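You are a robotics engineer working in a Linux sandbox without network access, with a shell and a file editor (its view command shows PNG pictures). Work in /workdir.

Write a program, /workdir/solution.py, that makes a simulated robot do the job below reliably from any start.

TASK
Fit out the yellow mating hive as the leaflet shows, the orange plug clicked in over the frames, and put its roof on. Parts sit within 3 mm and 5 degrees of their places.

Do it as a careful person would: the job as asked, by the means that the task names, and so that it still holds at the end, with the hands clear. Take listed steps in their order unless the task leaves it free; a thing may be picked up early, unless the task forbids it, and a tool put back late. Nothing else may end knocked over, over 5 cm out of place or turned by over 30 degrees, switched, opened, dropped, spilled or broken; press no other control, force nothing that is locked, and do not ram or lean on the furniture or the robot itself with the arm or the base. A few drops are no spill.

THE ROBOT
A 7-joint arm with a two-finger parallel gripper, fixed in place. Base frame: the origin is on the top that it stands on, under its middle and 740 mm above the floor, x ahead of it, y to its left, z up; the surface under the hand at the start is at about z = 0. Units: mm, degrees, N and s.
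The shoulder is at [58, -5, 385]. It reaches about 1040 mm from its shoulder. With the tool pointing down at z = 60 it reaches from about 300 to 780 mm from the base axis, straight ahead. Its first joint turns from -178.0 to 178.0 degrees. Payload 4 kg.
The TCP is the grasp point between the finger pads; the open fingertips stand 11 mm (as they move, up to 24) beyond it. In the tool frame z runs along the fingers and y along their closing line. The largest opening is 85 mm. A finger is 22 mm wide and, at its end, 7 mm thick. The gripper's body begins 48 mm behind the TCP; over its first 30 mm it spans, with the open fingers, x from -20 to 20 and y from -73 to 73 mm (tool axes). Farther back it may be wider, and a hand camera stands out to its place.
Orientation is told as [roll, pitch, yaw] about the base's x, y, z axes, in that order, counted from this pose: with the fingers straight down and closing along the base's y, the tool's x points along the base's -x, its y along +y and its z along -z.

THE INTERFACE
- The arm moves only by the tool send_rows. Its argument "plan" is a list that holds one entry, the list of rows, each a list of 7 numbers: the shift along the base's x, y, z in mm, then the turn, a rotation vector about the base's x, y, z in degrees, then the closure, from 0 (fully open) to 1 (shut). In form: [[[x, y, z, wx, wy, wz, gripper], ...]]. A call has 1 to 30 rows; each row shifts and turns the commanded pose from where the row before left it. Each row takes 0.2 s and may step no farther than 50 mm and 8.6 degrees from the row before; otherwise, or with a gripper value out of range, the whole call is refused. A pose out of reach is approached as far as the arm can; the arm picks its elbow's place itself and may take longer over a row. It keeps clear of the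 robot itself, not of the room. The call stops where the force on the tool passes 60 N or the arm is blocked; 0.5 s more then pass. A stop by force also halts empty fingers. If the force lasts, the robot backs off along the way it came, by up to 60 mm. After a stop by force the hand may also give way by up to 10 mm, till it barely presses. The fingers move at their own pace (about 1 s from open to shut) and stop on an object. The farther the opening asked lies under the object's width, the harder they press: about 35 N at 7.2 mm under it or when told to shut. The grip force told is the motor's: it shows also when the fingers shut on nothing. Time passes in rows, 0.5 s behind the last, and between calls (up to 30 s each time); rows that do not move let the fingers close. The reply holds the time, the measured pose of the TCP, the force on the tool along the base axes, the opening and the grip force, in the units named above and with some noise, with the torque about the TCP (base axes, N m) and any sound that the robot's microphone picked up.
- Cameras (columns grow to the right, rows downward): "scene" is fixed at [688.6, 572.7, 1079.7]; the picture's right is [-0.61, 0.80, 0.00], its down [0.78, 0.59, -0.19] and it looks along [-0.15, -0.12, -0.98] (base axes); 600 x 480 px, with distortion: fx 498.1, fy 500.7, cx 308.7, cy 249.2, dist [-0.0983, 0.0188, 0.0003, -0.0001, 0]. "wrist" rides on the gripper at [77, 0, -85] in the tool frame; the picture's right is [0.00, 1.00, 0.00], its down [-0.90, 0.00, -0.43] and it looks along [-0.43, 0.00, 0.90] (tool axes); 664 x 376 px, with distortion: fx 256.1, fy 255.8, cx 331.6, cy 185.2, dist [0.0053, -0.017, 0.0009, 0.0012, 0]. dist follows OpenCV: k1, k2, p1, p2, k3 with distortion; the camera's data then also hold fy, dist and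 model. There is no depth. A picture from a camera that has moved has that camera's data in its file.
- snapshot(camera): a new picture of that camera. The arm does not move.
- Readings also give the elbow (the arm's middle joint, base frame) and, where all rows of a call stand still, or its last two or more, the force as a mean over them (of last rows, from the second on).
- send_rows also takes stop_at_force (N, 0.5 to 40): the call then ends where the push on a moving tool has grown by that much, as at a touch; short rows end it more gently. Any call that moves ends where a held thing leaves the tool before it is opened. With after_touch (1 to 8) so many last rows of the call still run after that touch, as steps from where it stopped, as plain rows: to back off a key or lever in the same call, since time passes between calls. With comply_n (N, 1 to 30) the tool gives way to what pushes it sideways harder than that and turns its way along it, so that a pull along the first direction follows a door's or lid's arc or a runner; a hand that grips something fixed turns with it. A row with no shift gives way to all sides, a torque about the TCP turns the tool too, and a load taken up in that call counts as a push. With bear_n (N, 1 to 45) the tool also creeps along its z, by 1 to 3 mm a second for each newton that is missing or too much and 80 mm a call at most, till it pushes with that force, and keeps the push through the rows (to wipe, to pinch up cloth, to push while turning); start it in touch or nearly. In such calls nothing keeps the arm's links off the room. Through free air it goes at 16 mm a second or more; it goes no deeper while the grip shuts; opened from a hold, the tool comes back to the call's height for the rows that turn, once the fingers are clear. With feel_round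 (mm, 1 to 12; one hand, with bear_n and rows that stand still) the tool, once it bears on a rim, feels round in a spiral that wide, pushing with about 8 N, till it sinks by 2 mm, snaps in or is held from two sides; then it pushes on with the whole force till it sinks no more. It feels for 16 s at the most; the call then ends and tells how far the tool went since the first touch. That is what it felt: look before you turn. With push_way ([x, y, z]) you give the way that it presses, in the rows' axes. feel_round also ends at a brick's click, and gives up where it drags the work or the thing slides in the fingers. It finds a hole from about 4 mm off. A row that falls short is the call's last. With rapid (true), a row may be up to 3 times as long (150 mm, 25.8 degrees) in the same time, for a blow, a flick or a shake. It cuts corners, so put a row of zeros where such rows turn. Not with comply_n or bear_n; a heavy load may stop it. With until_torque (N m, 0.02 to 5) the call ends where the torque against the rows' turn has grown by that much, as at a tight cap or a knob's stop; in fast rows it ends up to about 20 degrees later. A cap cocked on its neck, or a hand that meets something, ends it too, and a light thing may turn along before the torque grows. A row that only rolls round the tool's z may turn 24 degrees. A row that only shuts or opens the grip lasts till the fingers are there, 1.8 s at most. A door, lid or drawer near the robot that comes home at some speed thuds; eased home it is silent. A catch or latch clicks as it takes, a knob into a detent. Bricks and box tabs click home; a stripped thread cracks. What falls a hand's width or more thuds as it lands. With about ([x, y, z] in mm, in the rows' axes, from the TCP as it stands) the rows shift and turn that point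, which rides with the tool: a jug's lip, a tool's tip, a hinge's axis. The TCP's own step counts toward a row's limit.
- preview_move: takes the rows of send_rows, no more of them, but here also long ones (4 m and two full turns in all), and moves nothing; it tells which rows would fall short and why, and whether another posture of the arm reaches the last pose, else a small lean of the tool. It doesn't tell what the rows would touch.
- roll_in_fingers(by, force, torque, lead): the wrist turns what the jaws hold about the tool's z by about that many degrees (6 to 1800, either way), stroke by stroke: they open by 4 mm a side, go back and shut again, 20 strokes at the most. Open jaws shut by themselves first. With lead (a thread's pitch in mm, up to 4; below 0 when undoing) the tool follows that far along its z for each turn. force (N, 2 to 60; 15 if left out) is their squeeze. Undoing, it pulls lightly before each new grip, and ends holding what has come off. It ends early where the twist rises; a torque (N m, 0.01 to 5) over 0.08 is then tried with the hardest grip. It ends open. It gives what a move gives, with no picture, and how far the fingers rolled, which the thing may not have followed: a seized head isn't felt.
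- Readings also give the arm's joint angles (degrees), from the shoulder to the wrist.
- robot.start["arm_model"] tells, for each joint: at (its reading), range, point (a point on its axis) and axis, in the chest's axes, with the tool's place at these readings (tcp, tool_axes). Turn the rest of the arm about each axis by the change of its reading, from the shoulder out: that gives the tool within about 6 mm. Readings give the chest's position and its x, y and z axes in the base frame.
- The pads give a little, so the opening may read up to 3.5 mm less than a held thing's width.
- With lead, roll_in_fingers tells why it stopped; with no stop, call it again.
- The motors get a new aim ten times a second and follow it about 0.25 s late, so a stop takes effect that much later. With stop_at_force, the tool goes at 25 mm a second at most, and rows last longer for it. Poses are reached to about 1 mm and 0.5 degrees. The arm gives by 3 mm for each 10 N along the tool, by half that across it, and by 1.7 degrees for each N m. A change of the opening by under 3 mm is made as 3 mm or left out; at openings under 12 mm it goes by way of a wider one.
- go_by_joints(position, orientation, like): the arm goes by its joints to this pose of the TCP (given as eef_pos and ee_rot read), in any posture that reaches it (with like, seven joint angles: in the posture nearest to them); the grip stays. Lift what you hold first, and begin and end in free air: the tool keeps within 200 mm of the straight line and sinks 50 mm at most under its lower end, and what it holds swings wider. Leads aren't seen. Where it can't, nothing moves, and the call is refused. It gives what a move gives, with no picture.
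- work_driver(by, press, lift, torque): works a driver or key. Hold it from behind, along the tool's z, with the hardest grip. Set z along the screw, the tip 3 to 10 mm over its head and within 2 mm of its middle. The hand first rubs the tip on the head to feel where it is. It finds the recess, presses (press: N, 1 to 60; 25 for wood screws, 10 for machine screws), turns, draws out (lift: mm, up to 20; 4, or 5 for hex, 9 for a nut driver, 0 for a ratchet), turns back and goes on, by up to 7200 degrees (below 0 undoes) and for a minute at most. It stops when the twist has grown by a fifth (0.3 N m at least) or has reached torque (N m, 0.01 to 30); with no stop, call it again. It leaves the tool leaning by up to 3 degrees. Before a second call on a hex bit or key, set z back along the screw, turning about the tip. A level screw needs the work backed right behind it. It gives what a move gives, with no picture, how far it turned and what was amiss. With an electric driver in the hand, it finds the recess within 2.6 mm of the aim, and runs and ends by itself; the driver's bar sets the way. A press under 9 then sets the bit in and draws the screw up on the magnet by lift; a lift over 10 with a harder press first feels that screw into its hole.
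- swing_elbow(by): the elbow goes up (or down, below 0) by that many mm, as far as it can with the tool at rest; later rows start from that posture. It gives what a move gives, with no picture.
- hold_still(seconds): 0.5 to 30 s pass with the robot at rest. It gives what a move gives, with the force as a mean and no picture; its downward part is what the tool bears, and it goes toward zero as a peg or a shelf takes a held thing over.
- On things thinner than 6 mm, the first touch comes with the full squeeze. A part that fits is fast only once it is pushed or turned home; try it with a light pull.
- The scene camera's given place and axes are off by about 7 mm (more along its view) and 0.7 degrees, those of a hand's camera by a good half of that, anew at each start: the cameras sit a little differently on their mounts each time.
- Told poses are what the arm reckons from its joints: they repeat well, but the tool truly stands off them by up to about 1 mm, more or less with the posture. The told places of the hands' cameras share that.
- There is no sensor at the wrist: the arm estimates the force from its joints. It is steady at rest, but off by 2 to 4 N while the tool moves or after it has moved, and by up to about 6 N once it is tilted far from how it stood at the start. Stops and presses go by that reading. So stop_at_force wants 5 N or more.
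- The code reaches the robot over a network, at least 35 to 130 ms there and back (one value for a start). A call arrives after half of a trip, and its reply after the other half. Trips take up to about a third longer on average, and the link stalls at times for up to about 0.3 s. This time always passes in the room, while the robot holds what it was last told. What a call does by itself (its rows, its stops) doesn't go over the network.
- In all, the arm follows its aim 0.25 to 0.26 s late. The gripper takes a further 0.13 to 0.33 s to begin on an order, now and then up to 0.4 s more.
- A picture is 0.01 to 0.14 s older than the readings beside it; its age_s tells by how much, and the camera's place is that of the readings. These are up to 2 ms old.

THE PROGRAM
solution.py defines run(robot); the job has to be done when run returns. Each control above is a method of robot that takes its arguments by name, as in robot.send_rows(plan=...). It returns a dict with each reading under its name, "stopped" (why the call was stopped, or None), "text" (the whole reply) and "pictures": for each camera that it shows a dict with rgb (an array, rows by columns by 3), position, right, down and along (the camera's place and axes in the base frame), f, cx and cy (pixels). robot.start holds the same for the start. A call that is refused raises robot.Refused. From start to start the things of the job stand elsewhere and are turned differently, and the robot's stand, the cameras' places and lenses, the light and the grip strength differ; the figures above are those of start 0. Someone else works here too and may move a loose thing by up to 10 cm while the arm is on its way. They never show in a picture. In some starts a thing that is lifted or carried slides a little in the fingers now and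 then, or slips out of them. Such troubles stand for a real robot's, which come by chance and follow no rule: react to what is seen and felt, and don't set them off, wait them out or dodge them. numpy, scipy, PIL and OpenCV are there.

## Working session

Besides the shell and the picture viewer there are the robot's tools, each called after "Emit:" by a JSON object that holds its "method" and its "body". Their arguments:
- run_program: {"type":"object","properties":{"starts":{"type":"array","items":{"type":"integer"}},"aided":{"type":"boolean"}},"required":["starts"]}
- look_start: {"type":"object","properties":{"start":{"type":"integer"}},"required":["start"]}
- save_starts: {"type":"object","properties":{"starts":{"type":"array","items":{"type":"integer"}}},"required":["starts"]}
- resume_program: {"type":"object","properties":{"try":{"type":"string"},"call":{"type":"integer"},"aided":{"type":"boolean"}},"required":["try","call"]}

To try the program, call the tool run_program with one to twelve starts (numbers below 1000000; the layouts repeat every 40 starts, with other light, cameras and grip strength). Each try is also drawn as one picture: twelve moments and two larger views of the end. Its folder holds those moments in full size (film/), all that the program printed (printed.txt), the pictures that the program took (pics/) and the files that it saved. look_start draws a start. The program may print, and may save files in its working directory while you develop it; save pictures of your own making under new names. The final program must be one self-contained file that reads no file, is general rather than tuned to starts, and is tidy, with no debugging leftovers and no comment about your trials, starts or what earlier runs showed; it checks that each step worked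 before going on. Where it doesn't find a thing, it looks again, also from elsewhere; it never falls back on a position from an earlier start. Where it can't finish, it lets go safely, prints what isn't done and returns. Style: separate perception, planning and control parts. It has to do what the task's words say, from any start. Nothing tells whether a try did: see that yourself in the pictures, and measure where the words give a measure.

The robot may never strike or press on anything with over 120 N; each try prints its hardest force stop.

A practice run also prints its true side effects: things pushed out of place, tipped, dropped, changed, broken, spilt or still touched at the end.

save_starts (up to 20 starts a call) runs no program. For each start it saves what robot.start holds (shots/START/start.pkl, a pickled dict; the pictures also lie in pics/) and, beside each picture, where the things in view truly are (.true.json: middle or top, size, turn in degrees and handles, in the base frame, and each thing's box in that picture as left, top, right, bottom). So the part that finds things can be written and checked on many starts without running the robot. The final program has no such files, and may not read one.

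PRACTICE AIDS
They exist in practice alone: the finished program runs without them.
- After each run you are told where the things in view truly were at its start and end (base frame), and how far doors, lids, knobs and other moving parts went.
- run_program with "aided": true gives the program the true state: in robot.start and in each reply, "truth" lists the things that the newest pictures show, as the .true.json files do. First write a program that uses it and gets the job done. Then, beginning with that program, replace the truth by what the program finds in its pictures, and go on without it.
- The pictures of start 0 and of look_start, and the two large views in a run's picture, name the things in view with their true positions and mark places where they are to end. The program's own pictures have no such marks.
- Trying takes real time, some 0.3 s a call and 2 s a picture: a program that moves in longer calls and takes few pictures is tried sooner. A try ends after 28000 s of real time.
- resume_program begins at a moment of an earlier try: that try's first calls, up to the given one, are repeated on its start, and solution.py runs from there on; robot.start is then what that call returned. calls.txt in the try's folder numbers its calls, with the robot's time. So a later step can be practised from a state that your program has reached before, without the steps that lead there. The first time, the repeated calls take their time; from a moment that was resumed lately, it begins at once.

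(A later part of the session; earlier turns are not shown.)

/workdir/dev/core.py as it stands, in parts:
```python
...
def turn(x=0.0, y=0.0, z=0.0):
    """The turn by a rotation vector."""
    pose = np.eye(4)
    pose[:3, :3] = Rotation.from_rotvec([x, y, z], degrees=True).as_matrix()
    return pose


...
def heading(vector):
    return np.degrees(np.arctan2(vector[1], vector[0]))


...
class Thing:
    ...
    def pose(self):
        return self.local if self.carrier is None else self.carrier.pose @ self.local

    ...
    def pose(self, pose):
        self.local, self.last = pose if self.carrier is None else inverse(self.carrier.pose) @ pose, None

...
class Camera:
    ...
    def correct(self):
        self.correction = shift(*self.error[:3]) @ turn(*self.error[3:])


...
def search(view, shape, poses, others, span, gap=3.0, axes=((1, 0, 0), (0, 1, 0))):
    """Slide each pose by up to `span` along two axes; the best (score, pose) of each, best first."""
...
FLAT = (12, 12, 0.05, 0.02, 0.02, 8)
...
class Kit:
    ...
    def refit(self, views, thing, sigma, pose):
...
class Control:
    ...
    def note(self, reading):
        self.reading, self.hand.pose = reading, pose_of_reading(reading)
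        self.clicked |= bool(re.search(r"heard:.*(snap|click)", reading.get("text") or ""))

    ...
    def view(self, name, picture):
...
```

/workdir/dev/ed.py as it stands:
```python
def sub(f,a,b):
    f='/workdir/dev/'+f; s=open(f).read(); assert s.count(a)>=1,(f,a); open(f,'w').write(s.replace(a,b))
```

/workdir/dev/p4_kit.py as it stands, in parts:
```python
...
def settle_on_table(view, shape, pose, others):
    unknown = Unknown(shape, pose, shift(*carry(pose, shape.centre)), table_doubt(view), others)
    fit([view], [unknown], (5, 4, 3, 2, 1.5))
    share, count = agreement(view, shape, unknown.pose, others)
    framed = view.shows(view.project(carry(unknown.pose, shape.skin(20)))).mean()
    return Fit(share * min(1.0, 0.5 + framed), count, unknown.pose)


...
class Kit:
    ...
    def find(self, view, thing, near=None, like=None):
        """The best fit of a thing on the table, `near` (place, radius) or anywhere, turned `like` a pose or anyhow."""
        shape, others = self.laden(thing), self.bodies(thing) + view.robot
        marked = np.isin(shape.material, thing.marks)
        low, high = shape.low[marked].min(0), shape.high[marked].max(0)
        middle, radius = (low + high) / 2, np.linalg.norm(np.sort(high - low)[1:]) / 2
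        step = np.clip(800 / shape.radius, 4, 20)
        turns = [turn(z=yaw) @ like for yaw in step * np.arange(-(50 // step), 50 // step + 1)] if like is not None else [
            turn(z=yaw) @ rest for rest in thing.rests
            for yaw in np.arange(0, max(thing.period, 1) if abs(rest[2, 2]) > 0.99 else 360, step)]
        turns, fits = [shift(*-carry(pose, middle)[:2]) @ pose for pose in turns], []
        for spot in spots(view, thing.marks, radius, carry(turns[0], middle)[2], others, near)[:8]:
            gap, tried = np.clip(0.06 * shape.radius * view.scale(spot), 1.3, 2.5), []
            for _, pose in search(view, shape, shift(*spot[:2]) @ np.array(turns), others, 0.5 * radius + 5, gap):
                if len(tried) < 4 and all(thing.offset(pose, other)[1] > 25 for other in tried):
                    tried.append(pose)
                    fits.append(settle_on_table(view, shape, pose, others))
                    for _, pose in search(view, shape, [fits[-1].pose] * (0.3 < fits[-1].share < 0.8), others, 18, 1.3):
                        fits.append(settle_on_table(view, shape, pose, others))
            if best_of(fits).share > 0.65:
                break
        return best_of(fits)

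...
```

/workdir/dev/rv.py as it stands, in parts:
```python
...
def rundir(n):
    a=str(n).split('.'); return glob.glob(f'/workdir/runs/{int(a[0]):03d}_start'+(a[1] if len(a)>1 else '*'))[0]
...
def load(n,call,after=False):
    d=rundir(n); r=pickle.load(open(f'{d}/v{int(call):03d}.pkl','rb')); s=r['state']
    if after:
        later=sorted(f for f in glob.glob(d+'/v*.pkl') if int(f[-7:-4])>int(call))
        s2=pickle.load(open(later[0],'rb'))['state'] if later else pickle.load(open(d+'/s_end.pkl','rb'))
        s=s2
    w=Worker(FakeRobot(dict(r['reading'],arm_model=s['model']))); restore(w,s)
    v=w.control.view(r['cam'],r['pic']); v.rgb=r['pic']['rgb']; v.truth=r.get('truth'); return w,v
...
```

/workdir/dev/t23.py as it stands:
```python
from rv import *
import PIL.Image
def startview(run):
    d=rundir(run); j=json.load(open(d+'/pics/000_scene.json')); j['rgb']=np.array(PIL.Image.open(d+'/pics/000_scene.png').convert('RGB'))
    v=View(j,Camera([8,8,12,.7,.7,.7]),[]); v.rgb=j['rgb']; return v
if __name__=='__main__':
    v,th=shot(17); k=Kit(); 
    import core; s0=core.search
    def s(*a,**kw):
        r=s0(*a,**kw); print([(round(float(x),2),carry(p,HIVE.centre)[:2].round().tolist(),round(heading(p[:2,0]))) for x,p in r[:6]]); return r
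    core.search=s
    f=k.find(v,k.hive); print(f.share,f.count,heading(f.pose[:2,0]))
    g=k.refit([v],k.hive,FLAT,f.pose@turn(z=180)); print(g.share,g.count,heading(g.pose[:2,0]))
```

```bash
cd /workdir/dev; cat p7_job.py
```

```text
# =============================================================================
# The job: looking, taking, placing, and the steps of the leaflet
# =============================================================================

HANG, ROOF_SEAT = 107.8, 101.5  # heights in the hive of the frames' tops and of the roof's lower edge
TOLERANCE = 2.7, 4.2

# A part, the thing that takes it, its seat there, and the places relative to that thing at which it may be let go.
# The first look at the two is taken from one of the `peeks`: steps to the side, along the closing line and along
# the base's y. `sight` tells whether the wrist camera, at a point in the part's frame, sees the part go in.
Fitting = collections.namedtuple("Fitting", "thing base seat places peeks sight",
                                 defaults=[[(0, 0)], lambda camera: True])


def fittings_of(kit):
    """The leaflet's steps."""
    def either_way(thing, seat, entry, low, **more):
        return Fitting(thing, kit.hive, seat, [Place(seat @ twin, entry, low) for twin in thing.twins], **more)

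    # The gate is let go with its foot against the wall, a little way into its guides, and slides home.
    slots = [Place(shift(GATE_X, -74.2, GUIDE_TOP - depth) @ turn(x=np.degrees(0.8 / depth)),
                   RIM + 11 - GUIDE_TOP + depth, depth + 7, 12 / depth) for depth in (22, 17, 13, 10, 7)]
    hole = shift(HOLE_X, 0, 6)
    return [
        Fitting(kit.gate, kit.hive, shift(GATE_X, -74.7, FLOOR), slots, [(0, -8)], lambda camera: camera[1] < -8),
        either_way(kit.feeder, shift(FEEDER_X, 0, FLOOR), 116, 85),
        either_way(kit.excluder, shift(EXCLUDER_X, 0, HANG), 114, 21),
        *[either_way(frame, shift(x, 0, HANG), 105, 21) for frame, x in zip(kit.frames[::-1], FRAME_X[::-1])],
        either_way(kit.board, shift(z=HANG), 25, 11, peeks=[(-50, 0), (50, 0)]),
        Fitting(kit.plug, kit.board, hole, [Place(hole @ turn(z=yaw), 34, 23) for yaw in range(0, 360, 30)],
                [(-45, 0), (45, 0)], lambda camera: camera[2] > 60),
        either_way(kit.roof, shift(z=ROOF_SEAT), 45, 36, peeks=[(-130, 0), (130, 0)])]


class Worker:
    def __init__(self, robot):
        self.kit = Kit()
        self.control = Control(robot, self.kit.hand)
        self.planner = Planner(self.control.arm, self.kit)
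        self.held, self.plan = None, None
        self.goal = None  # the tool pose that the hand is making for
        self.hints = {}  # for each part, poses near which it may have fallen
        self.home = np.eye(4)  # where the hive belongs, in its own frame

    # ---- getting about

    def router(self):
        load = self.held and (self.held.shape, self.held.local)
        return Router(self.control.arm, self.kit.obstacles(self.kit.hand), min(self.control.opening, 85), load)

    def follow(self, route):
        for leg in route[1]:
            if apart(self.control.pose, leg[-1])[0] > 1 or len(leg) > 1:
                self.control.move(leg)

    def travel(self, end, onward=()):
        """Go through free air to a pose, in a posture from which the arm can follow the poses onward."""
        control, router = self.control, self.router()
        route = router.route(control.posture[None], control.pose, end, onward)
        if route is None:
            hub = router.hub(end)
            route = router.route(control.arm.postures(hub), hub, end, onward)
            away = router.route(control.posture[None], control.pose, router.hub(control.pose))
            if route is None or away is None:
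                raise Trouble("there is no free way")
            self.follow(away)
            control.swing(hub, route[2])
        self.follow(route)

    def travel_to_any(self, poses, depth=0.0):
        """Go to one of the first poses, if possible without a change of posture; the arm can go down from it."""
        control, router = self.control, self.router()
        if not poses:
            raise Trouble("the place is out of reach")
        routes = (router.route(control.posture[None], control.pose, pose, [raised(pose, -depth)]) for pose in poses[:8])
        route = next((route for route in routes if route), None)
        if route:
            self.follow(route)
        else:
            self.travel(poses[0], [raised(poses[0], -depth)])

    # ---- looking

    def visit(self, target, distance, earlier=()):
        """Take a picture of a point with the wrist camera, from elsewhere than the earlier ones."""
        self.travel_to_any(self.planner.vantages(target, distance, self.control.pose, [view.tool for view in earlier]))
        return self.control.look("wrist")

    def survey(self):
        """Find the things, and calibrate both cameras on the hive."""
        kit, control = self.kit, self.control
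        scene = control.view("scene", control.robot.start["pictures"]["scene"])
        kit.update(scene)
        for side in (0, 35, 70):
            if not kit.hive.known:
                control.move([turned_about(raised(control.pose, 40), control.arm.shoulder, z=-10 - side)])
                scene = control.look("scene")
                kit.update(scene)
        if not kit.hive.known:
            raise Trouble("the hive is not to be seen")
        told, views = kit.hive.pose, []
        for distance in (300, 240, 240):
            views.append(self.visit(kit.hive.centre, distance, views))
            kit.track(views[-1], kit.hive)
        if apart(told, kit.hive.pose)[0] < 35:
            scene.camera.error[:3] = scene.pose[:3, :3].T @ (kit.hive.centre - carry(told, HIVE.centre))
            scene.camera.correct()
        else:
            scene = control.look("scene")
        kit.calibrate([scene] + views)
        for thing in kit.loose()[1:]:
            if thing.known:
                thing.pose = kit.hive.pose @ inverse(told) @ thing.pose
        kit.update(scene)
        kit.update(control.look("scene"))
        for thing in kit.loose():
            if not thing.known and thing is not kit.rest:
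                self.hunt(thing)
        kit.mark_bench()

    def review(self, view, centre):
        """Bring what stands near a point up to date."""
        for thing in self.kit.things:
            if thing.known and thing is not self.held and not thing.rides(self.kit.hive) \
                    and thing.shape.distance(carry(inverse(thing.pose), [centre]))[0] < 90:
                if self.kit.track(view, thing) is False:
                    self.doubt(thing)

    def doubt(self, thing):
        """Note that a thing is not where it was thought to be."""
        thing.sure = False
        if thing.carrier is not None or thing.levelled(thing.pose) is None:
            self.hints.setdefault(thing, []).append(thing.pose)
            thing.lose()

    def inspect(self, thing):
        """Find a thing on the table in a close picture, or lose it."""
        views = []
        while len(views) < 2 and not thing.sure:
            views.append(self.visit(thing.centre, 170 + thing.shape.radius, views))
            like = thing.levelled(thing.pose) if thing is self.kit.hive else None
            found = self.kit.find(views[-1], thing, (thing.centre[:2], 130), like)
            if found.share > 0.5:
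                thing.pose, thing.sure = found.pose, True
                self.review(views[-1], thing.centre)
        if not thing.sure:
            thing.lose()

    def hunt(self, thing):
        """Look for a lost thing: round its last place, in the scene camera's picture, then all over the bench."""
        kit, views = self.kit, []
        while thing.last is not None and len(views) < 3:
            views.append(self.visit(np.r_[carry(thing.last, thing.shape.centre)[:2], 50], 280, views))
            if len(views) > 1 and kit.recover(views, thing, self.hints.get(thing, [])):
                return self.review(views[-1], thing.centre)
        middle = kit.hive.pose if kit.hive.known else kit.hive.last
        way = unit(middle[:3, 3] * (1, 1, 0))
        for back, aside in ((None, None), (250, 200), (250, -200), (0, 250), (-150, 0), (0, -250)):
            if back is None:
                kit.spot(self.control.look("scene"), thing)
            else:
                site = middle[:3, 3] - back * way + aside * np.cross(UP, way)
                kit.spot(self.visit(site, 430), thing, (site[:2], 380))
            if thing.known:
                self.inspect(thing)
            if thing.known:
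                return None

    def locate(self, thing):
        """Make sure of where a part is, and of what is round it."""
        kit = self.kit
        kit.update(self.control.look("scene"))
        for other in dict.fromkeys([thing.carrier or thing, kit.hive] + kit.things):
            needed = other in (thing.carrier or thing, kit.hive)
            if needed and other.known and not other.sure:
                self.inspect(other)
            if not other.known and other.carrier is None and (needed or other.last is not None):
                self.hunt(other)
                other.last = other.last if needed else None
        if not thing.known or not kit.hive.known:
            raise Trouble(f"the {(thing if kit.hive.known else kit.hive).name} is not to be seen")

    def seated(self, fitting):
        thing, base = fitting.thing, fitting.base
        return thing.known and thing.sure and base.known \
            and np.less(thing.offset(thing.pose, base.pose @ fitting.seat), TOLERANCE).all()

    def verify(self, *fittings):
        """Measure parts that should be in their seats, looking from elsewhere where they do not seem to be."""
        kit, views = self.kit, []
        target = np.mean([carry(fitting.base.pose @ fitting.seat, fitting.thing.shape.centre) for fitting in fittings], 0)
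        for fitting in fittings:
            fitting.thing.sure = False
        for number in range(3):
            open_ones = [fitting for fitting in fittings if not self.seated(fitting)]
            if not open_ones:
                return
            views.append(self.visit(target, 230, views) if number or len(fittings) > 1 else self.control.look("wrist"))
            if kit.track(views[-1], kit.hive) is not False:
                for fitting in open_ones:
                    for thing in dict.fromkeys([fitting.base, fitting.thing]).keys() - {kit.hive}:
                        kit.track(views[-1], thing)
        for fitting in fittings:
            if not fitting.thing.sure:
                self.doubt(fitting.thing)

    # ---- taking and placing

    def pinch(self, thing, plan):
        """Close the fingers on a thing; False if it, or what is round it, is no longer where the plan has it."""
        kit, control, way = self.kit, self.control, plan.taking.way
        tool = self.goal = plan.start @ plan.grip.before
        control.set_opening(plan.taking.opening)
        self.travel(raised(tool, HOVER, way), [tool, raised(tool, HOVER, way)] + plan.onward)
        before = [(other, other.pose) for other in kit.things if other.known]
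        self.review(control.look("wrist"), thing.centre)
        if not (thing.carrier or thing).sure \
                or not all(other.known and within(other.pose, pose, 8, 6) for other, pose in before):
            return False
        tool = thing.pose @ plan.grip.before
        control.settle(raised(tool, 35, way))
        if not control.feel([tool], 5, stop_at_force=8):
            control.settle(tool)
        if within(control.pose, tool, 3, 3):
            control.set_opening(0)
            if -min(4.5, 0.8 * plan.grip.width) < control.opening - plan.grip.width < 2.5:
                return True
            control.set_opening(plan.taking.opening)
        control.move([raised(control.pose, HOVER, way)], 15)
        self.doubt(thing)
        raise Trouble(f"the {thing.name} could not be gripped")

    def lift(self, thing, plan):
        self.held, self.plan, self.hints[thing] = thing, plan._replace(start=thing.pose), [thing.pose]
        thing.carrier, thing.local = self.kit.hand, inverse(plan.grip.tool)
        self.control.move([raised(self.control.aim, HOVER, plan.taking.way)], 10)
        self.goal = plan.place.pose @ plan.grip.tool

    def shunt(self, fitting):
        """Slide the hive by its rim, well within what counts as its place, so that a part can be fitted."""
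        control, hive = self.control, self.kit.hive
        plan = self.planner.shunt(fitting, hive.pose @ self.home)
        if plan is None:
            raise Hopeless(f"the {fitting.thing.name} cannot be brought to its place")
        if not self.pinch(hive, plan):
            return
        home = hive.pose @ self.home
        for _ in range(3):
            grip = inverse(hive.pose) @ control.pose
            stop = control.feel([plan.place.pose @ grip], 4, stop_at_force=30)
            hive.pose = control.pose @ inverse(grip)
            if not self.kit.track(control.look("wrist"), hive) or stop or within(hive.pose, plan.place.pose, 4, 3):
                break
        self.home, hive.sure = inverse(hive.pose) @ home, False
        control.set_opening(plan.leaving.opening + 8)
        control.move([raised(control.pose, HOVER)], 10)

    def gauge(self, base=None):
        """Measure the held part and the thing that takes it in one picture; what `track` says of that thing."""
        view = self.control.look("wrist")
        if not self.kit.gauge(view, self.held) and self.control.opening < max(self.plan.grip.width - 5, 1):
            raise Dropped(f"the {self.held.name} is no longer in the fingers")
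        if base is None:
            return None
        seen = self.kit.track(view, self.kit.hive)
        return seen if base is self.kit.hive else self.kit.track(view, base)

    def let_go(self, opening, carrier, way=UP):
        control = self.control
        control.set_opening(opening)
        self.held.ride(carrier)
        self.held.sure, self.held = False, None
        control.move([raised(control.pose, HOVER, way)], 10)

    def lay_down(self, pose, opening, way=UP):
        """Set the held thing down in a pose."""
        control, thing = self.control, self.held
        self.travel(raised(pose, 30, way) @ inverse(thing.local), [pose @ inverse(thing.local)])
        self.gauge()
        tool = pose @ inverse(thing.local)
        control.settle(raised(tool, 30, way))
        if not control.feel([raised(tool, 6, way)], 4, stop_at_force=8):
            control.feel([raised(tool, -1.5)], 1.5, stop_at_force=6)
        self.let_go(opening, None, way)
        if within(thing.pose, pose, 5, 5):
            thing.pose = pose
        if thing.levelled(thing.pose) is None:
            self.doubt(thing)

    def insert(self, fitting):
        """Lower the held part into its place, measuring both on the way, and let it go."""
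        kit, control, thing, base, place = self.kit, self.control, self.held, fitting.base, self.plan.place
        local, bearing = place.local, base.pose[:3, 1] * 1.5 * (thing is kit.gate)

        def tool(height, aside=np.zeros(3)):
            return shift(*aside) @ raised(base.pose @ local, height) @ inverse(thing.local)

        def peek():
            router, across = self.router(), unit(tool(0)[:3, 1] * (1, 1, 0))
            poses = [tool(place.entry, a * across + b * base.pose[:3, 1]) for a, b in fitting.peeks]
            return max(poses, key=lambda pose: min(control.arm.slack(pose), 4 * router.free([pose])))

        for _ in range(5):
            aim = tool(0)
            if within(control.pose, peek(), 15, 8):
                control.settle(peek())
            else:
                self.travel(peek(), [tool(place.low), aim])
            if not self.gauge(base):
                control.move([self.router().aloft(control.pose, 230)])
                kit.update(control.look("scene"))
                kit.track(self.visit(kit.hive.centre, 330), kit.hive)
            elif within(tool(0), aim, 4, 2.5):
                break
        else:
            raise Trouble(f"the {base.name} is not to be seen under the {thing.name}")
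        control.settle(peek())
        for _ in range(4):
            if not control.feel([tool(place.low)], 5, stop_at_force=8):
                self.gauge(base)
                control.settle(tool(place.low))
                if not control.feel([tool(place.low - 4, bearing), tool(min(place.low - 4, 25), bearing)], 3,
                                    stop_at_force=7):
                    control.feel([tool(-1.5, bearing)], 1.5, stop_at_force=7)
                self.gauge(base)
                missing = (inverse(base.pose @ local) @ thing.pose)[:3, 3]
                if np.hypot(*missing[:2]) < 2.5 and missing[2] < 3.5 and apart(control.pose, tool(0))[1] < 4:
                    self.let_go(self.plan.leaving.opening, base)
                    self.hints[thing] = [thing.pose, base.pose @ fitting.seat]
                    thing.local = min((fitting.seat @ twin for twin in thing.twins), key=lambda seat: apart(seat, local)[1])
                    return
            control.move([raised(control.pose, 12)])
            self.gauge(base)
            control.settle(tool(max((control.pose - tool(0))[2, 3], place.low)))
        raise Trouble(f"the {thing.name} does not go in")

    def regain(self, trouble):
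        """Get the hand empty and clear after a trouble."""
        control, thing = self.control, self.held
        if self.goal is not None and not isinstance(trouble, Dropped):
            self.planner.failures.append(self.goal)
        try:
            if thing is not None and not isinstance(trouble, Dropped):
                control.feel([self.router().aloft(control.pose, 137)], 5, stop_at_force=15)
                self.lay_down(self.plan.start, self.plan.taking.opening, self.plan.taking.way)
        except Dropped:
            pass
        except Trouble:
            control.feel([raised(control.pose, -thing.centre[2])], stop_at_force=6)
            control.set_opening(self.plan.taking.opening)
        if self.held is not None:
            self.held = None
            self.doubt(thing)
        control.feel([self.router().aloft(control.pose, 150)])

    # ---- the steps

    def fit_part(self, fitting):
        """Bring a part into its seat, starting afresh after each trouble."""
        thing, trouble = fitting.thing, Trouble(f"the {fitting.thing.name} does not stay in its place")
        for _ in range(12):
            try:
                self.goal = None
                if not self.seated(fitting):
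                    self.locate(thing)
                if self.seated(fitting):
                    return thing.ride(fitting.base)
                plan = self.planner.choose(fitting)
                if plan is None:
                    self.shunt(fitting)
                elif self.pinch(thing, plan):
                    self.lift(thing, plan)
                    if plan.place.local is None:
                        self.lay_down(plan.place.pose, plan.leaving.opening)
                    else:
                        self.insert(fitting)
                        self.verify(fitting)
            except Hopeless:
                raise
            except Trouble as error:
                trouble = error
                self.regain(error)
        raise trouble

    def press_plug(self):
        """Press on the plug's head with the shut fingertips; whether it is home."""
        plug, control = self.kit.plug, self.control
        control.set_opening(0)
        self.travel_to_any([raised(tool, 40) for tool in self.planner.pokes(carry(plug.pose, (0, 0, 16)), control.pose)], 45)
        tool = raised(control.aim, -40)
        control.settle(raised(tool, 10))
        control.feel([raised(tool, -4)], 1.5, stop_at_force=6)
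        control.press(52)
        control.move([raised(tool, 70)])
        control.set_opening(60)
        return control.clicked

    def fit_plug(self, fitting):
        for _ in range(3):
            self.control.clicked = False
            self.fit_part(fitting)
            clicked = self.control.clicked
            clicked |= self.press_plug()
            self.verify(fitting)
            if clicked and self.seated(fitting):
                return
        raise Trouble("the plug does not click in")

    def recheck(self, fittings):
        """Before the hive is covered, put right what has been disturbed in it."""
        self.verify(*fittings)
        for fitting in fittings:
            self.fit_part(fitting)

    def withdraw(self):
        self.control.feel([self.router().aloft(self.control.pose, 260)])

    def steps(self):
        gate, *inner, board, plug, roof = fittings_of(self.kit)
        steps = [("survey", self.survey)]
        steps += [(fitting.thing.name, functools.partial(self.fit_part, fitting)) for fitting in [gate] + inner]
        return steps + [("check of the inside", functools.partial(self.recheck, inner)),
                        ("crown board", functools.partial(self.fit_part, board)),
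                        ("plug", functools.partial(self.fit_plug, plug)),
                        ("roof", functools.partial(self.fit_part, roof))]


def run(robot):
    worker = Worker(robot)
    steps = worker.steps()
    for number, (_, step) in enumerate(steps):
        try:
            step()
        except (Trouble, robot.Refused) as trouble:
            print(f"Stopped: {trouble}. Not done: {', '.join(name for name, _ in steps[number:])}.")
            break
    worker.withdraw()
```

```bash
cd /workdir/dev; cat ed.py; python - <<'E'
from ed import sub
sub('p4_kit.py','''                    for _, pose in search(view, shape, [fits[-1].pose] * (0.3 < fits[-1].share < 0.8), others, 18, 1.3):
                        fits.append(settle_on_table(view, shape, pose, others))
''','''                    if 0.3 < fits[-1].share < 0.8:
                        fits += [settle_on_table(view, shape, slid, others)
                                 for _, slid in search(view, shape, [fits[-1].pose], others, 18, 1.3)]
''')
E
python mk.py exp=e5.py; python t23.py; cat rv.py tv.py; nproc; free -g
```

```text
def sub(f,a,b):
    f='/workdir/dev/'+f; s=open(f).read(); assert s.count(a)>=1,(f,a); open(f,'w').write(s.replace(a,b))
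[(0.5, [740.0, -48.0], 169), (0.47, [732.0, -76.0], -11), (0.45, [752.0, -48.0], 164), (0.34, [748.0, -80.0], -16), (0.33, [768.0, -124.0], -101), (0.3, [748.0, -80.0], -6)]
[(0.46, [750.0, -49.0], 168)]
[(0.45, [744.0, -78.0], -12)]
[(0.28, [767.0, -116.0], -103)]
[(0.25, [795.0, -124.0], 77)]
0.8623444322480107 435 -12.583410442634259
0.8516565441823966 453.0 167.4502923636178
# replay helpers: saved snapshots of a try
from tv import *
import os
def rundir(n):
    a=str(n).split('.'); return glob.glob(f'/workdir/runs/{int(a[0]):03d}_start'+(a[1] if len(a)>1 else '*'))[0]
class FakeRobot:
    def __init__(s,r): s.start=r
def load(n,call,after=False):
    d=rundir(n); r=pickle.load(open(f'{d}/v{int(call):03d}.pkl','rb')); s=r['state']
    if after:
        later=sorted(f for f in glob.glob(d+'/v*.pkl') if int(f[-7:-4])>int(call))
        s2=pickle.load(open(later[0],'rb'))['state'] if later else pickle.load(open(d+'/s_end.pkl','rb'))
        s=s2
    w=Worker(FakeRobot(dict(r['reading'],arm_model=s['model']))); restore(w,s)
    v=w.control.view(r['cam'],r['pic']); v.rgb=r['pic']['rgb']; v.truth=r.get('truth'); return w,v
def restore(w,s):
    k=w.kit; allt=k.things+[k.hand]
    if len(s['things'])<len(k.things): allt=k.things[:len(s['things'])]+[k.hand]
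    for t,(l,c,*m) in zip(k.things,s['things']): t.local,t.carrier=l,None if c is None else allt[c]; t.sure,t.last=m or (True,None)
    k.bench=s['bench']
    for n,(e,g,*c) in s['cams'].items(): m=w.control.cameras[n]; m.error[:]=e; m.greys=g; m.calibrated=c[0] if c else e.any(); m.correct()
    w.hints={allt[i]:p for i,p in s.get('hints',{}).items()}; w.held=None if s['held'] is None else allt[s['held']]
def thing_of(k,name): return k.frames[int(name[-1])-1] if name[-1].isdigit() else getattr(k,name)
def where(t): return t.centre if t.known else carry(t.last,t.shape.centre)
def crop(v,im,point,half,s):
    u=(v.project(np.array(point,float))+.5)*s; h=int(half*s); im=np.pad(im,((h,h),(h,h),(0,0)))
    a,b=np.clip(u.astype(int),0,np.array(im.shape[1::-1])-2*h); return im[b:b+2*h,a:a+2*h]
def save(ims,cols,name='a.png'):
    h=max(i.shape[0] for i in ims); w=max(i.shape[1] for i in ims)
    ims=[np.pad(i,((0,h-i.shape[0]),(0,w-i.shape[1]),(0,0))) for i in ims]
    while len(ims)%cols: ims.append(np.zeros_like(ims[0]))
    cv2.imwrite('/workdir/view/'+name,np.vstack([np.hstack(ims[i:i+cols]) for i in range(0,len(ims),cols)]))
if __name__=='__main__':
    # rv.py run scale cols thing|- half calls...   (suffix a: state after, r: raw)
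    n,s,cols,name,half=sys.argv[1],float(sys.argv[2]),int(sys.argv[3]),sys.argv[4],int(sys.argv[5]); ims=[]
    for c in sys.argv[6:]:
        if ':' in c: n,c=c.split(':')
        w,v=load(n,c.rstrip('argt'),'a' in c)
        if 'g' in c: print(c,w.kit.gauge(v,w.held),w.held.local[:3,3])
        if 't' in c: print(c,w.kit.track(v,thing_of(w.kit,name)))
        im=draw(v,[] if 'r' in c else w.kit.bodies(),s=s)
        if name!='-': im=crop(v,im,where(thing_of(w.kit,name)),half,s).copy()
        cv2.putText(im,c,(4,14),0,.5,(0,255,255),1); ims.append(im)
    save(ims,cols)
import pickle,json,time,sys,glob
from core import *
import meas
np.set_printoptions(precision=2,suppress=True,linewidth=170)
def hand(tool,w): return [(finger_shape(round(w)),tool),(palm_shape(round(w)),tool)]
def xview(run,name,cam,camname='wrist'):
    p=meas.load(run,name,camname); r=pickle.load(open(f'/workdir/runs/{run}/x_{name}.pkl','rb')); w=r.get('gripper_width',85)
    v=View(p,cam,hand(p['tool'],w)[:1],p['tool'] if camname=='wrist' else None); v.rgb=p['rgb']; v.name=p['name']; v.p=p; v.w=w
    return v
GATE_LYING=shift(z=2.9)@turn(x=75.56)
def true_things(th):
    out=[]
    for t in th:
        n=t['name'].split()[-1]; c=t['centre']; Z=turn(z=t['yaw']); P=shift(*c)@Z
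        if n=='hive': out.append((n,HIVE,P@shift(0,15,-57)))
        if n=='frame': out.append((n,FRAME,P@shift(z=43)))
        if n=='excluder': out+= [(n,EXCLUDER,P@shift(z=47.3)),('rack',RACK,P@shift(-98,0,-c[2]))]
        if n=='gate': out.append((n,GATE,shift(c[0],c[1],3.5)@Z@turn(x=75.56)@shift(0,9.5,-40)))
        if n=='feeder': out.append((n,FEEDER,P@shift(z=-45)))
        if n=='board': out.append((n,BOARD,P@shift(z=-c[2])))
        if n=='roof': out.append((n,ROOF,P@shift(z=-31)))
        if n=='plug': out.append((n,PLUG,P@turn(y=90)@shift(z=1.5)))
        if n=='rest': out.append((n,REST,P@shift(z=-12)))
        if n=='leaflet': out.append((n,LEAFLET,P@shift(0,-103,-133)@LEAFLET_LEAN))
    return out
def draw(v,bodies,others=(),s=2,rgb=None):
    im=cv2.resize((v.rgb if rgb is None else rgb)[:,:,::-1],None,fx=s,fy=s,interpolation=cv2.INTER_CUBIC)
    for i,(sh,P) in enumerate(bodies):
        o=Outline(v,sh,P,[b for j,b in enumerate(bodies) if j!=i]+list(others)+v.robot,spacing=8/s)
        if not len(o.uv): continue
        d,m=o.match(v,2.)
        for uv,dd,mm in zip(o.uv,d,m):
            cv2.circle(im,tuple(int(a) for a in np.round((uv+.5)*s-.5)),1,(255,0,255) if mm<.1 else (0,255,0) if abs(dd)<.6 else (0,0,255),-1)
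    return im
def wire(v,bodies,im,s,col=(0,255,255)):
    for sh,P in bodies:
        pts,_=Outline.edge_points(sh,carry(inverse(P),v.pose[:3,3]),1.0)
        for uv in v.project(carry(P,pts)):
            a,b=np.round((uv+.5)*s-.5).astype(int)
            if 0<=a<im.shape[1] and 0<=b<im.shape[0]: im[b,a]=col
    return im
A,B=meas.A,meas.B
def shot(i,camname='scene'):
    r=pickle.load(open(f'/workdir/shots/{i}/start.pkl','rb')); p=r['pictures'][camname]; tool=pose_of_reading(r)
    cam=Camera([7,7,10,.7,.7,.7] if camname=='scene' else [3,3,3,.4,.4,.4])
    v=View(p,cam,hand(tool,85) if camname=='scene' else hand(tool,85)[:1],tool if camname=='wrist' else None); v.rgb=p['rgb']; v.r=r
    return v,true_things(json.load(open(f'/workdir/shots/{i}/pics/000_{camname}.true.json'))['things'])
def true_kit(i):
    r=pickle.load(open(f'/workdir/shots/{i}/start.pkl','rb')); K=Kinematics(r['arm_model'],np.array(r['chest position']))
    th={}
    for c in ('wrist','scene'):
        for n,s,P in true_things(json.load(open(f'/workdir/shots/{i}/pics/000_{c}.true.json'))['things']): th[n]=P
    k=Kit()
    if 'leaflet' not in th:
        v,_=shot(i); k.hive.pose=th['hive']; th['leaflet']=k.find(v,k.leaflet,(k.hive.centre[:2],520)).pose
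    for t in k.things[:9]:
        n=t.name.split()[-1]
        if n in th: t.pose=th[n]
    if k.plug.known:
        P=k.plug.pose; k.plug.pose=P
    return k,K,r
def places(k,t,j=0):
    H=k.hive.pose
    if t is k.gate: return [Place(H@shift(GATE_X,-74.35,GUIDE_TOP-d)@turn(x=np.degrees(.8/d)),d+12,12/d) for d in (22,17,13,10,7)]
    if t is k.plug: return [Place(H@shift(HOLE_X,0,LEDGE+5)@turn(z=a),30) for a in range(0,360,30)]
    loc,e={k.feeder:(shift(FEEDER_X,0,FLOOR),116),k.excluder:(shift(EXCLUDER_X,0,LEDGE),114),k.board:(shift(z=LEDGE),25),k.roof:(shift(z=98),45)}.get(t,(shift(FRAME_X[j],0,LEDGE),105))
    return [Place(H@loc@turn(z=a),e) for a in range(0,360,t.period)]
2
               total        used        free      shared  buff/cache   available
Mem:               3           0           3           0           0           3
Swap:              0           0           0
```

```bash
cd /workdir/dev; ls ../runs/016_start17/v0[0-2]*; cat > t24.py <<'E'
from rv import *
for run in sys.argv[1:]:
    d=rundir(run); fs=sorted(glob.glob(d+'/v*.pkl'))[:3]; calls=[int(f[-7:-4]) for f in fs]
    w,v=load(run,calls[2],True); k=w.kit; vs=[]
    for c in calls:
        r=pickle.load(open(f'{d}/v{c:03d}.pkl','rb')); w.control.note(r['reading']); v=w.control.view(r['cam'],r['pic']); v.rgb=r['pic']['rgb']; vs.append(v)
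    w.control.cameras['wrist'].error[:]=0; w.control.cameras['wrist'].correct(); w.control.cameras['wrist'].calibrated=False
    for P in (k.hive.pose,k.hive.pose@turn(z=180)):
        print(run,[round(float(k.refit([v],k.hive,FLAT,P).share),2) for v in vs],k.refit(vs,k.hive,FLAT,P)[:2],round(heading(P[:2,0])))
E
python t24.py 16.17 16.2 16.31 16.38 14.4 13.0 13.3 13.5 13.6
```

```text
../runs/016_start17/v003.pkl
../runs/016_start17/v006.pkl
../runs/016_start17/v010.pkl
../runs/016_start17/v012.pkl
../runs/016_start17/v014.pkl
../runs/016_start17/v017.pkl
../runs/016_start17/v021.pkl
16.17 [0.88, 0.75, 0.86] (np.float64(0.5233952048116892), np.float64(2069.0)) -12
16.17 [0.88, 0.92, 0.92] (np.float64(0.571148654793511), np.float64(1943.0)) 168
16.2 [0.83, 0.63, 0.69] (np.float64(0.6387629107173253), np.float64(2152.0)) 179
16.2 [0.81, 0.63, 0.57] (np.float64(0.6212793242235253), np.float64(2207.0)) -1
16.31 [0.63, 0.72, 0.53] (np.float64(0.6014509190624038), np.float64(1874.0)) 96
16.31 [0.55, 0.7, 0.58] (np.float64(0.5846203860493445), np.float64(1768.0)) -84
16.38 [0.97, 0.82, 0.83] (np.float64(0.7964516222494644), np.float64(1948.0)) -77
16.38 [0.93, 0.73, 0.74] (np.float64(0.741826990586197), np.float64(1910.0)) 103
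14.4 [0.89, 0.8, 0.73] (np.float64(0.7935157443274621), np.float64(1958.0)) 178
14.4 [0.91, 0.71, 0.73] (np.float64(0.7717829488135752), np.float64(1891.0)) -2
13.0 [0.94, 0.96, 0.93] (np.float64(0.7939282359094654), np.float64(1875.0)) 110
13.0 [0.89, 0.86, 0.82] (np.float64(0.7511410383340422), np.float64(1950.0)) -70
13.3 [0.95, 0.89, 0.64] (np.float64(0.48863990641870464), np.float64(1857.0)) 0
13.3 [0.77, 0.82, 0.56] (np.float64(0.4935478575813096), np.float64(1798.0)) -180
13.5 [0.97, 0.73, 0.87] (np.float64(0.5054331405378266), np.float64(1972.0)) -86
13.5 [0.87, 0.69, 0.86] (np.float64(0.4603617466379085), np.float64(1907.0)) 94
13.6 [0.82, 0.66, 0.58] (np.float64(0.6487213459430153), np.float64(1946.0)) -82
13.6 [0.76, 0.71, 0.58] (np.float64(0.6692190796790007), np.float64(1880.0)) 98
```

Emit:
{"method": "run_program", "body": {"starts": [7,8,9,10,11], "aided": true}}

```text
start 7: the program ran to its end; ended at 254 s after 161 calls; force stops 0; side effects: none; picture: runs/018_start7/film.png
truly, at the start (base frame, mm): yellow mating hive middle [626.0, -67.0, 57.0], turned -133.0 degrees; little comb frame middle [580.0, 122.0, 51.0], turned 135.0 degrees; little comb frame middle [552.0, 150.0, 51.0], turned 135.0 degrees; little comb frame middle [524.0, 178.0, 51.0], turned 135.0 degrees; little comb frame middle [495.0, 207.0, 51.0], turned 135.0 degrees; white queen excluder middle [469.0, 234.0, 55.0], turned 135.0 degrees; red entrance gate middle [336.0, 377.0, 3.0], turned -141.0 degrees; blue bee feeder middle [347.0, 163.0, 45.0], turned 37.0 degrees; plywood crown board middle [764.0, -375.0, 12.0], turned -33.0 degrees; tin hive roof middle [890.0, -213.0, 31.0], turned 138.0 degrees; orange cell plug middle [259.0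, 114.0, 14.0], turned 87.0 degrees; hive leaflet middle [299.0, -216.0, 133.0], turned 145.0 degrees
truly, at the end (base frame, mm): yellow mating hive middle [626.0, -67.0, 57.0], turned -133.0 degrees; little comb frame middle [658.0, -42.0, 112.0], turned -71.0 degrees; little comb frame middle [542.0, 159.0, 50.0], turned 135.0 degrees; little comb frame middle [609.0, 70.0, 29.0], turned 134.0 degrees; little comb frame middle [495.0, 207.0, 51.0], turned 135.0 degrees; white queen excluder middle [468.0, 234.0, 55.0], turned 135.0 degrees; red entrance gate middle [632.0, 157.0, 9.0], turned -134.0 degrees; blue bee feeder middle [347.0, 163.0, 45.0], turned 37.0 degrees; plywood crown board middle [764.0, -375.0, 12.0], turned -33.0 degrees; tin hive roof middle [890.0, -213.0, 31.0], turned 138.0 degrees; orange cell plug middle [257.0, 182.0, 12.0], turned -34.0 degrees; wooden plug rest middle [301.0, 46.0, 12.0], turned 135.0 degrees; slotted frame holder middle [512.0, 190.0, 15.0], turned 135.0 degrees; hive leaflet middle [299.0, -216.0, 133.0], turned 145.0 degrees
[ 59   96s] frame 1 [43, 46, 49, 52, 57, 59]
[ 96  139s] frame 3 [81, 84, 87, 90, 94, 96]
[138  203s] gate [123, 126, 129, 132, 136, 138]
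[161  254s] trouble the plug could not be gripped
[161  254s] END cpu 61 shots 35

start 8: the program ran to its end; ended at 177 s after 105 calls; force stops 0; side effects: none; picture: runs/018_start8/film.png
truly, at the start (base frame, mm): yellow mating hive middle [558.0, 419.0, 57.0], turned -7.0 degrees; little comb frame middle [345.0, 491.0, 51.0], turned 177.0 degrees; little comb frame middle [305.0, 493.0, 51.0], turned 177.0 degrees; little comb frame middle [265.0, 496.0, 51.0], turned 177.0 degrees; little comb frame middle [225.0, 498.0, 51.0], turned 177.0 degrees; white queen excluder middle [187.0, 500.0, 55.0], turned 177.0 degrees; red entrance gate middle [132.0, 252.0, 3.0], turned 70.0 degrees; blue bee feeder middle [299.0, 351.0, 45.0], turned 82.0 degrees; plywood crown board middle [907.0, 199.0, 12.0], turned -97.0 degrees; tin hive roof middle [843.0, 484.0, 31.0], turned 177.0 degrees; orange cell plug middle [421.0, 254.0, 14.0], turned 127.0 degrees; hive leaflet middle [468.0, 36.0, 133.0], turned -163.0 degrees; wooden plug rest middle [280.0, 245.0, 12.0], turned 180.0 degrees; slotted frame holder middle [249.0, 497.0, 15.0], turned 177.0 degrees
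truly, at the end (base frame, mm): yellow mating hive middle [572.0, 498.0, 57.0], turned -6.0 degrees; little comb frame middle [345.0, 491.0, 51.0], turned 177.0 degrees; little comb frame middle [305.0, 493.0, 51.0], turned 177.0 degrees; little comb frame middle [265.0, 496.0, 51.0], turned 177.0 degrees; little comb frame middle [225.0, 498.0, 51.0], turned 177.0 degrees; white queen excluder middle [187.0, 500.0, 55.0], turned 177.0 degrees; red entrance gate middle [283.0, 120.0, 10.0], turned 93.0 degrees; blue bee feeder middle [299.0, 351.0, 45.0], turned 82.0 degrees; plywood crown board middle [907.0, 199.0, 12.0], turned -97.0 degrees; tin hive roof middle [843.0, 484.0, 31.0], turned 177.0 degrees; orange cell plug middle [421.0, 254.0, 14.0], turned 127.0 degrees; slotted frame holder middle [249.0, 497.0, 15.0], turned 177.0 degrees; wooden plug rest middle [280.0, 245.0, 12.0], turned 180.0 degrees; hive leaflet middle [468.0, 36.0, 133.0], turned -163.0 degrees
[105  177s] gate [90, 93, 96, 100, 103, 105]
[105  177s] END cpu 46 shots 25

start 9: the program ran to its end; ended at 343 s after 202 calls; force stops 0; side effects: none; picture: runs/018_start9/film.png
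truly, at the start (base frame, mm): yellow mating hive middle [480.0, 353.0, 57.0], turned 0.0 degrees; little comb frame middle [309.0, 540.0, 51.0], turned 178.0 degrees; little comb frame middle [269.0, 541.0, 51.0], turned 178.0 degrees; little comb frame middle [229.0, 543.0, 51.0], turned 178.0 degrees; little comb frame middle [189.0, 544.0, 51.0], turned 178.0 degrees; white queen excluder middle [151.0, 545.0, 55.0], turned 178.0 degrees; red entrance gate middle [-8.0, 488.0, 3.0], turned 19.0 degrees; blue bee feeder middle [496.0, 562.0, 45.0], turned 124.0 degrees; plywood crown board middle [821.0, 240.0, 12.0], turned -90.0 degrees; tin hive roof middle [762.0, 508.0, 31.0], turned 179.0 degrees; orange cell plug middle [204.0, 383.0, 14.0], turned -123.0 degrees; hive leaflet middle [456.0, 67.0, 133.0], turned 173.0 degrees; wooden plug rest middle [230.0, 295.0, 12.0], turned 180.0 degrees
truly, at the end (base frame, mm): yellow mating hive middle [480.0, 353.0, 57.0], turned 0.0 degrees; little comb frame middle [296.0, 540.0, 50.0], turned 178.0 degrees; little comb frame middle [256.0, 542.0, 50.0], turned 178.0 degrees; little comb frame middle [342.0, 390.0, 60.0], turned 178.0 degrees; little comb frame middle [189.0, 544.0, 51.0], turned 178.0 degrees; white queen excluder middle [377.0, 615.0, 3.0], turned -178.0 degrees; red entrance gate middle [-8.0, 488.0, 3.0], turned 19.0 degrees; blue bee feeder middle [517.0, 368.0, 68.0], turned -55.0 degrees; plywood crown board middle [713.0, 319.0, 34.0], turned -62.0 degrees; tin hive roof middle [762.0, 508.0, 31.0], turned 179.0 degrees; orange cell plug middle [204.0, 383.0, 14.0], turned -123.0 degrees; hive leaflet middle [456.0, 67.0, 133.0], turned 173.0 degrees
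[ 55   96s] excluder [40, 43, 46, 49, 53, 55]
[111  188s] frame 3 [96, 99, 102, 105, 109, 111]
[157  270s] feeder [140, 143, 146, 150, 155, 157]
[202  343s] crown board [186, 189, 192, 195, 200, 202]
[202  343s] END cpu 74 shots 49

start 10: the program ran to its end; ended at 332 s after 205 calls; force stops 0; side effects: none; picture: runs/018_start10/film.png
truly, at the start (base frame, mm): yellow mating hive middle [424.0, -436.0, 57.0], turned -86.0 degrees; little comb frame middle [551.0, -264.0, 51.0], turned 85.0 degrees; little comb frame middle [555.0, -224.0, 51.0], turned 85.0 degrees; little comb frame middle [559.0, -184.0, 51.0], turned 85.0 degrees; little comb frame middle [563.0, -144.0, 51.0], turned 85.0 degrees; white queen excluder middle [566.0, -107.0, 55.0], turned 85.0 degrees; red entrance gate middle [448.0, 5.0, 3.0], turned -153.0 degrees; blue bee feeder middle [394.0, -182.0, 45.0], turned 157.0 degrees; plywood crown board middle [256.0, -746.0, 12.0], turned -18.0 degrees; tin hive roof middle [541.0, -762.0, 31.0], turned 87.0 degrees; orange cell plug middle [256.0, -376.0, 14.0], turned 177.0 degrees; hive leaflet middle [87.0, -413.0, 133.0], turned 86.0 degrees
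truly, at the end (base frame, mm): yellow mating hive middle [424.0, -437.0, 57.0], turned -86.0 degrees; little comb frame middle [419.0, -397.0, 63.0], turned -167.0 degrees; little comb frame middle [555.0, -224.0, 51.0], turned 85.0 degrees; little comb frame middle [551.0, -303.0, 25.0], turned -95.0 degrees; little comb frame middle [563.0, -144.0, 51.0], turned 85.0 degrees; white queen excluder middle [451.0, -453.0, 125.0], turned 94.0 degrees; red entrance gate middle [448.0, 5.0, 3.0], turned -153.0 degrees; blue bee feeder middle [394.0, -182.0, 45.0], turned 157.0 degrees; plywood crown board middle [256.0, -746.0, 12.0], turned -19.0 degrees; tin hive roof middle [541.0, -762.0, 31.0], turned 87.0 degrees; orange cell plug middle [472.0, -355.0, 24.0], turned 104.0 degrees; hive leaflet middle [87.0, -413.0, 133.0], turned 86.0 degrees
[ 51   83s] excluder [36, 39, 42, 45, 49, 51]
[ 88  140s] frame 1 [72, 76, 79, 82, 86, 88]
[124  190s] frame 3 [109, 112, 115, 118, 122, 124]
[166  265s] plug [151, 154, 157, 160, 164, 166]
[186  301s] trouble it slipped out of the fingers
[205  332s] crown board [190, 193, 196, 200, 203, 205]
[205  332s] END cpu 65 shots 47

start 11: the program ran to its end; ended at 120 s after 68 calls; force stops 0; side effects: none; picture: runs/018_start11/film.png
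truly, at the start (base frame, mm): yellow mating hive middle [494.0, 437.0, 57.0], turned 9.0 degrees; little comb frame middle [259.0, 439.0, 51.0], turned 163.0 degrees; little comb frame middle [221.0, 451.0, 51.0], turned 163.0 degrees; little comb frame middle [182.0, 462.0, 51.0], turned 163.0 degrees; little comb frame middle [144.0, 473.0, 51.0], turned 163.0 degrees; white queen excluder middle [108.0, 484.0, 55.0], turned 163.0 degrees; red entrance gate middle [120.0, 572.0, 3.0], turned -91.0 degrees; blue bee feeder middle [300.0, 275.0, 45.0], turned -178.0 degrees; plywood crown board middle [790.0, 237.0, 12.0], turned -2.0 degrees; tin hive roof middle [807.0, 447.0, 31.0], turned -176.0 degrees; orange cell plug middle [417.0, 265.0, 14.0], turned -74.0 degrees; hive leaflet middle [409.0, 59.0, 133.0], turned -171.0 degrees; wooden plug rest middle [230.0, 245.0, 12.0], turned 180.0 degrees; slotted frame holder middle [167.0, 467.0, 15.0], turned 163.0 degrees
truly, at the end (base frame, mm): yellow mating hive middle [494.0, 437.0, 57.0], turned 9.0 degrees; little comb frame middle [259.0, 439.0, 51.0], turned 163.0 degrees; little comb frame middle [221.0, 451.0, 51.0], turned 163.0 degrees; little comb frame middle [182.0, 462.0, 51.0], turned 163.0 degrees; little comb frame middle [144.0, 473.0, 51.0], turned 163.0 degrees; white queen excluder middle [108.0, 484.0, 55.0], turned 163.0 degrees; red entrance gate middle [120.0, 572.0, 3.0], turned -91.0 degrees; blue bee feeder middle [300.0, 275.0, 45.0], turned -178.0 degrees; plywood crown board middle [654.0, 311.0, 36.0], turned 4.0 degrees; tin hive roof middle [807.0, 447.0, 31.0], turned -176.0 degrees; orange cell plug middle [417.0, 265.0, 14.0], turned -74.0 degrees; hive leaflet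 middle [409.0, 59.0, 133.0], turned -171.0 degrees; wooden plug rest middle [230.0, 245.0, 12.0], turned 180.0 degrees
[ 64  114s] trouble there is no free way
[ 64  114s] trouble there is no free way
[ 66  119s] crown board [56, 59, 64, 66]
[ 68  120s] trouble there is no free way
[ 68  120s] END cpu 43 shots 19
```

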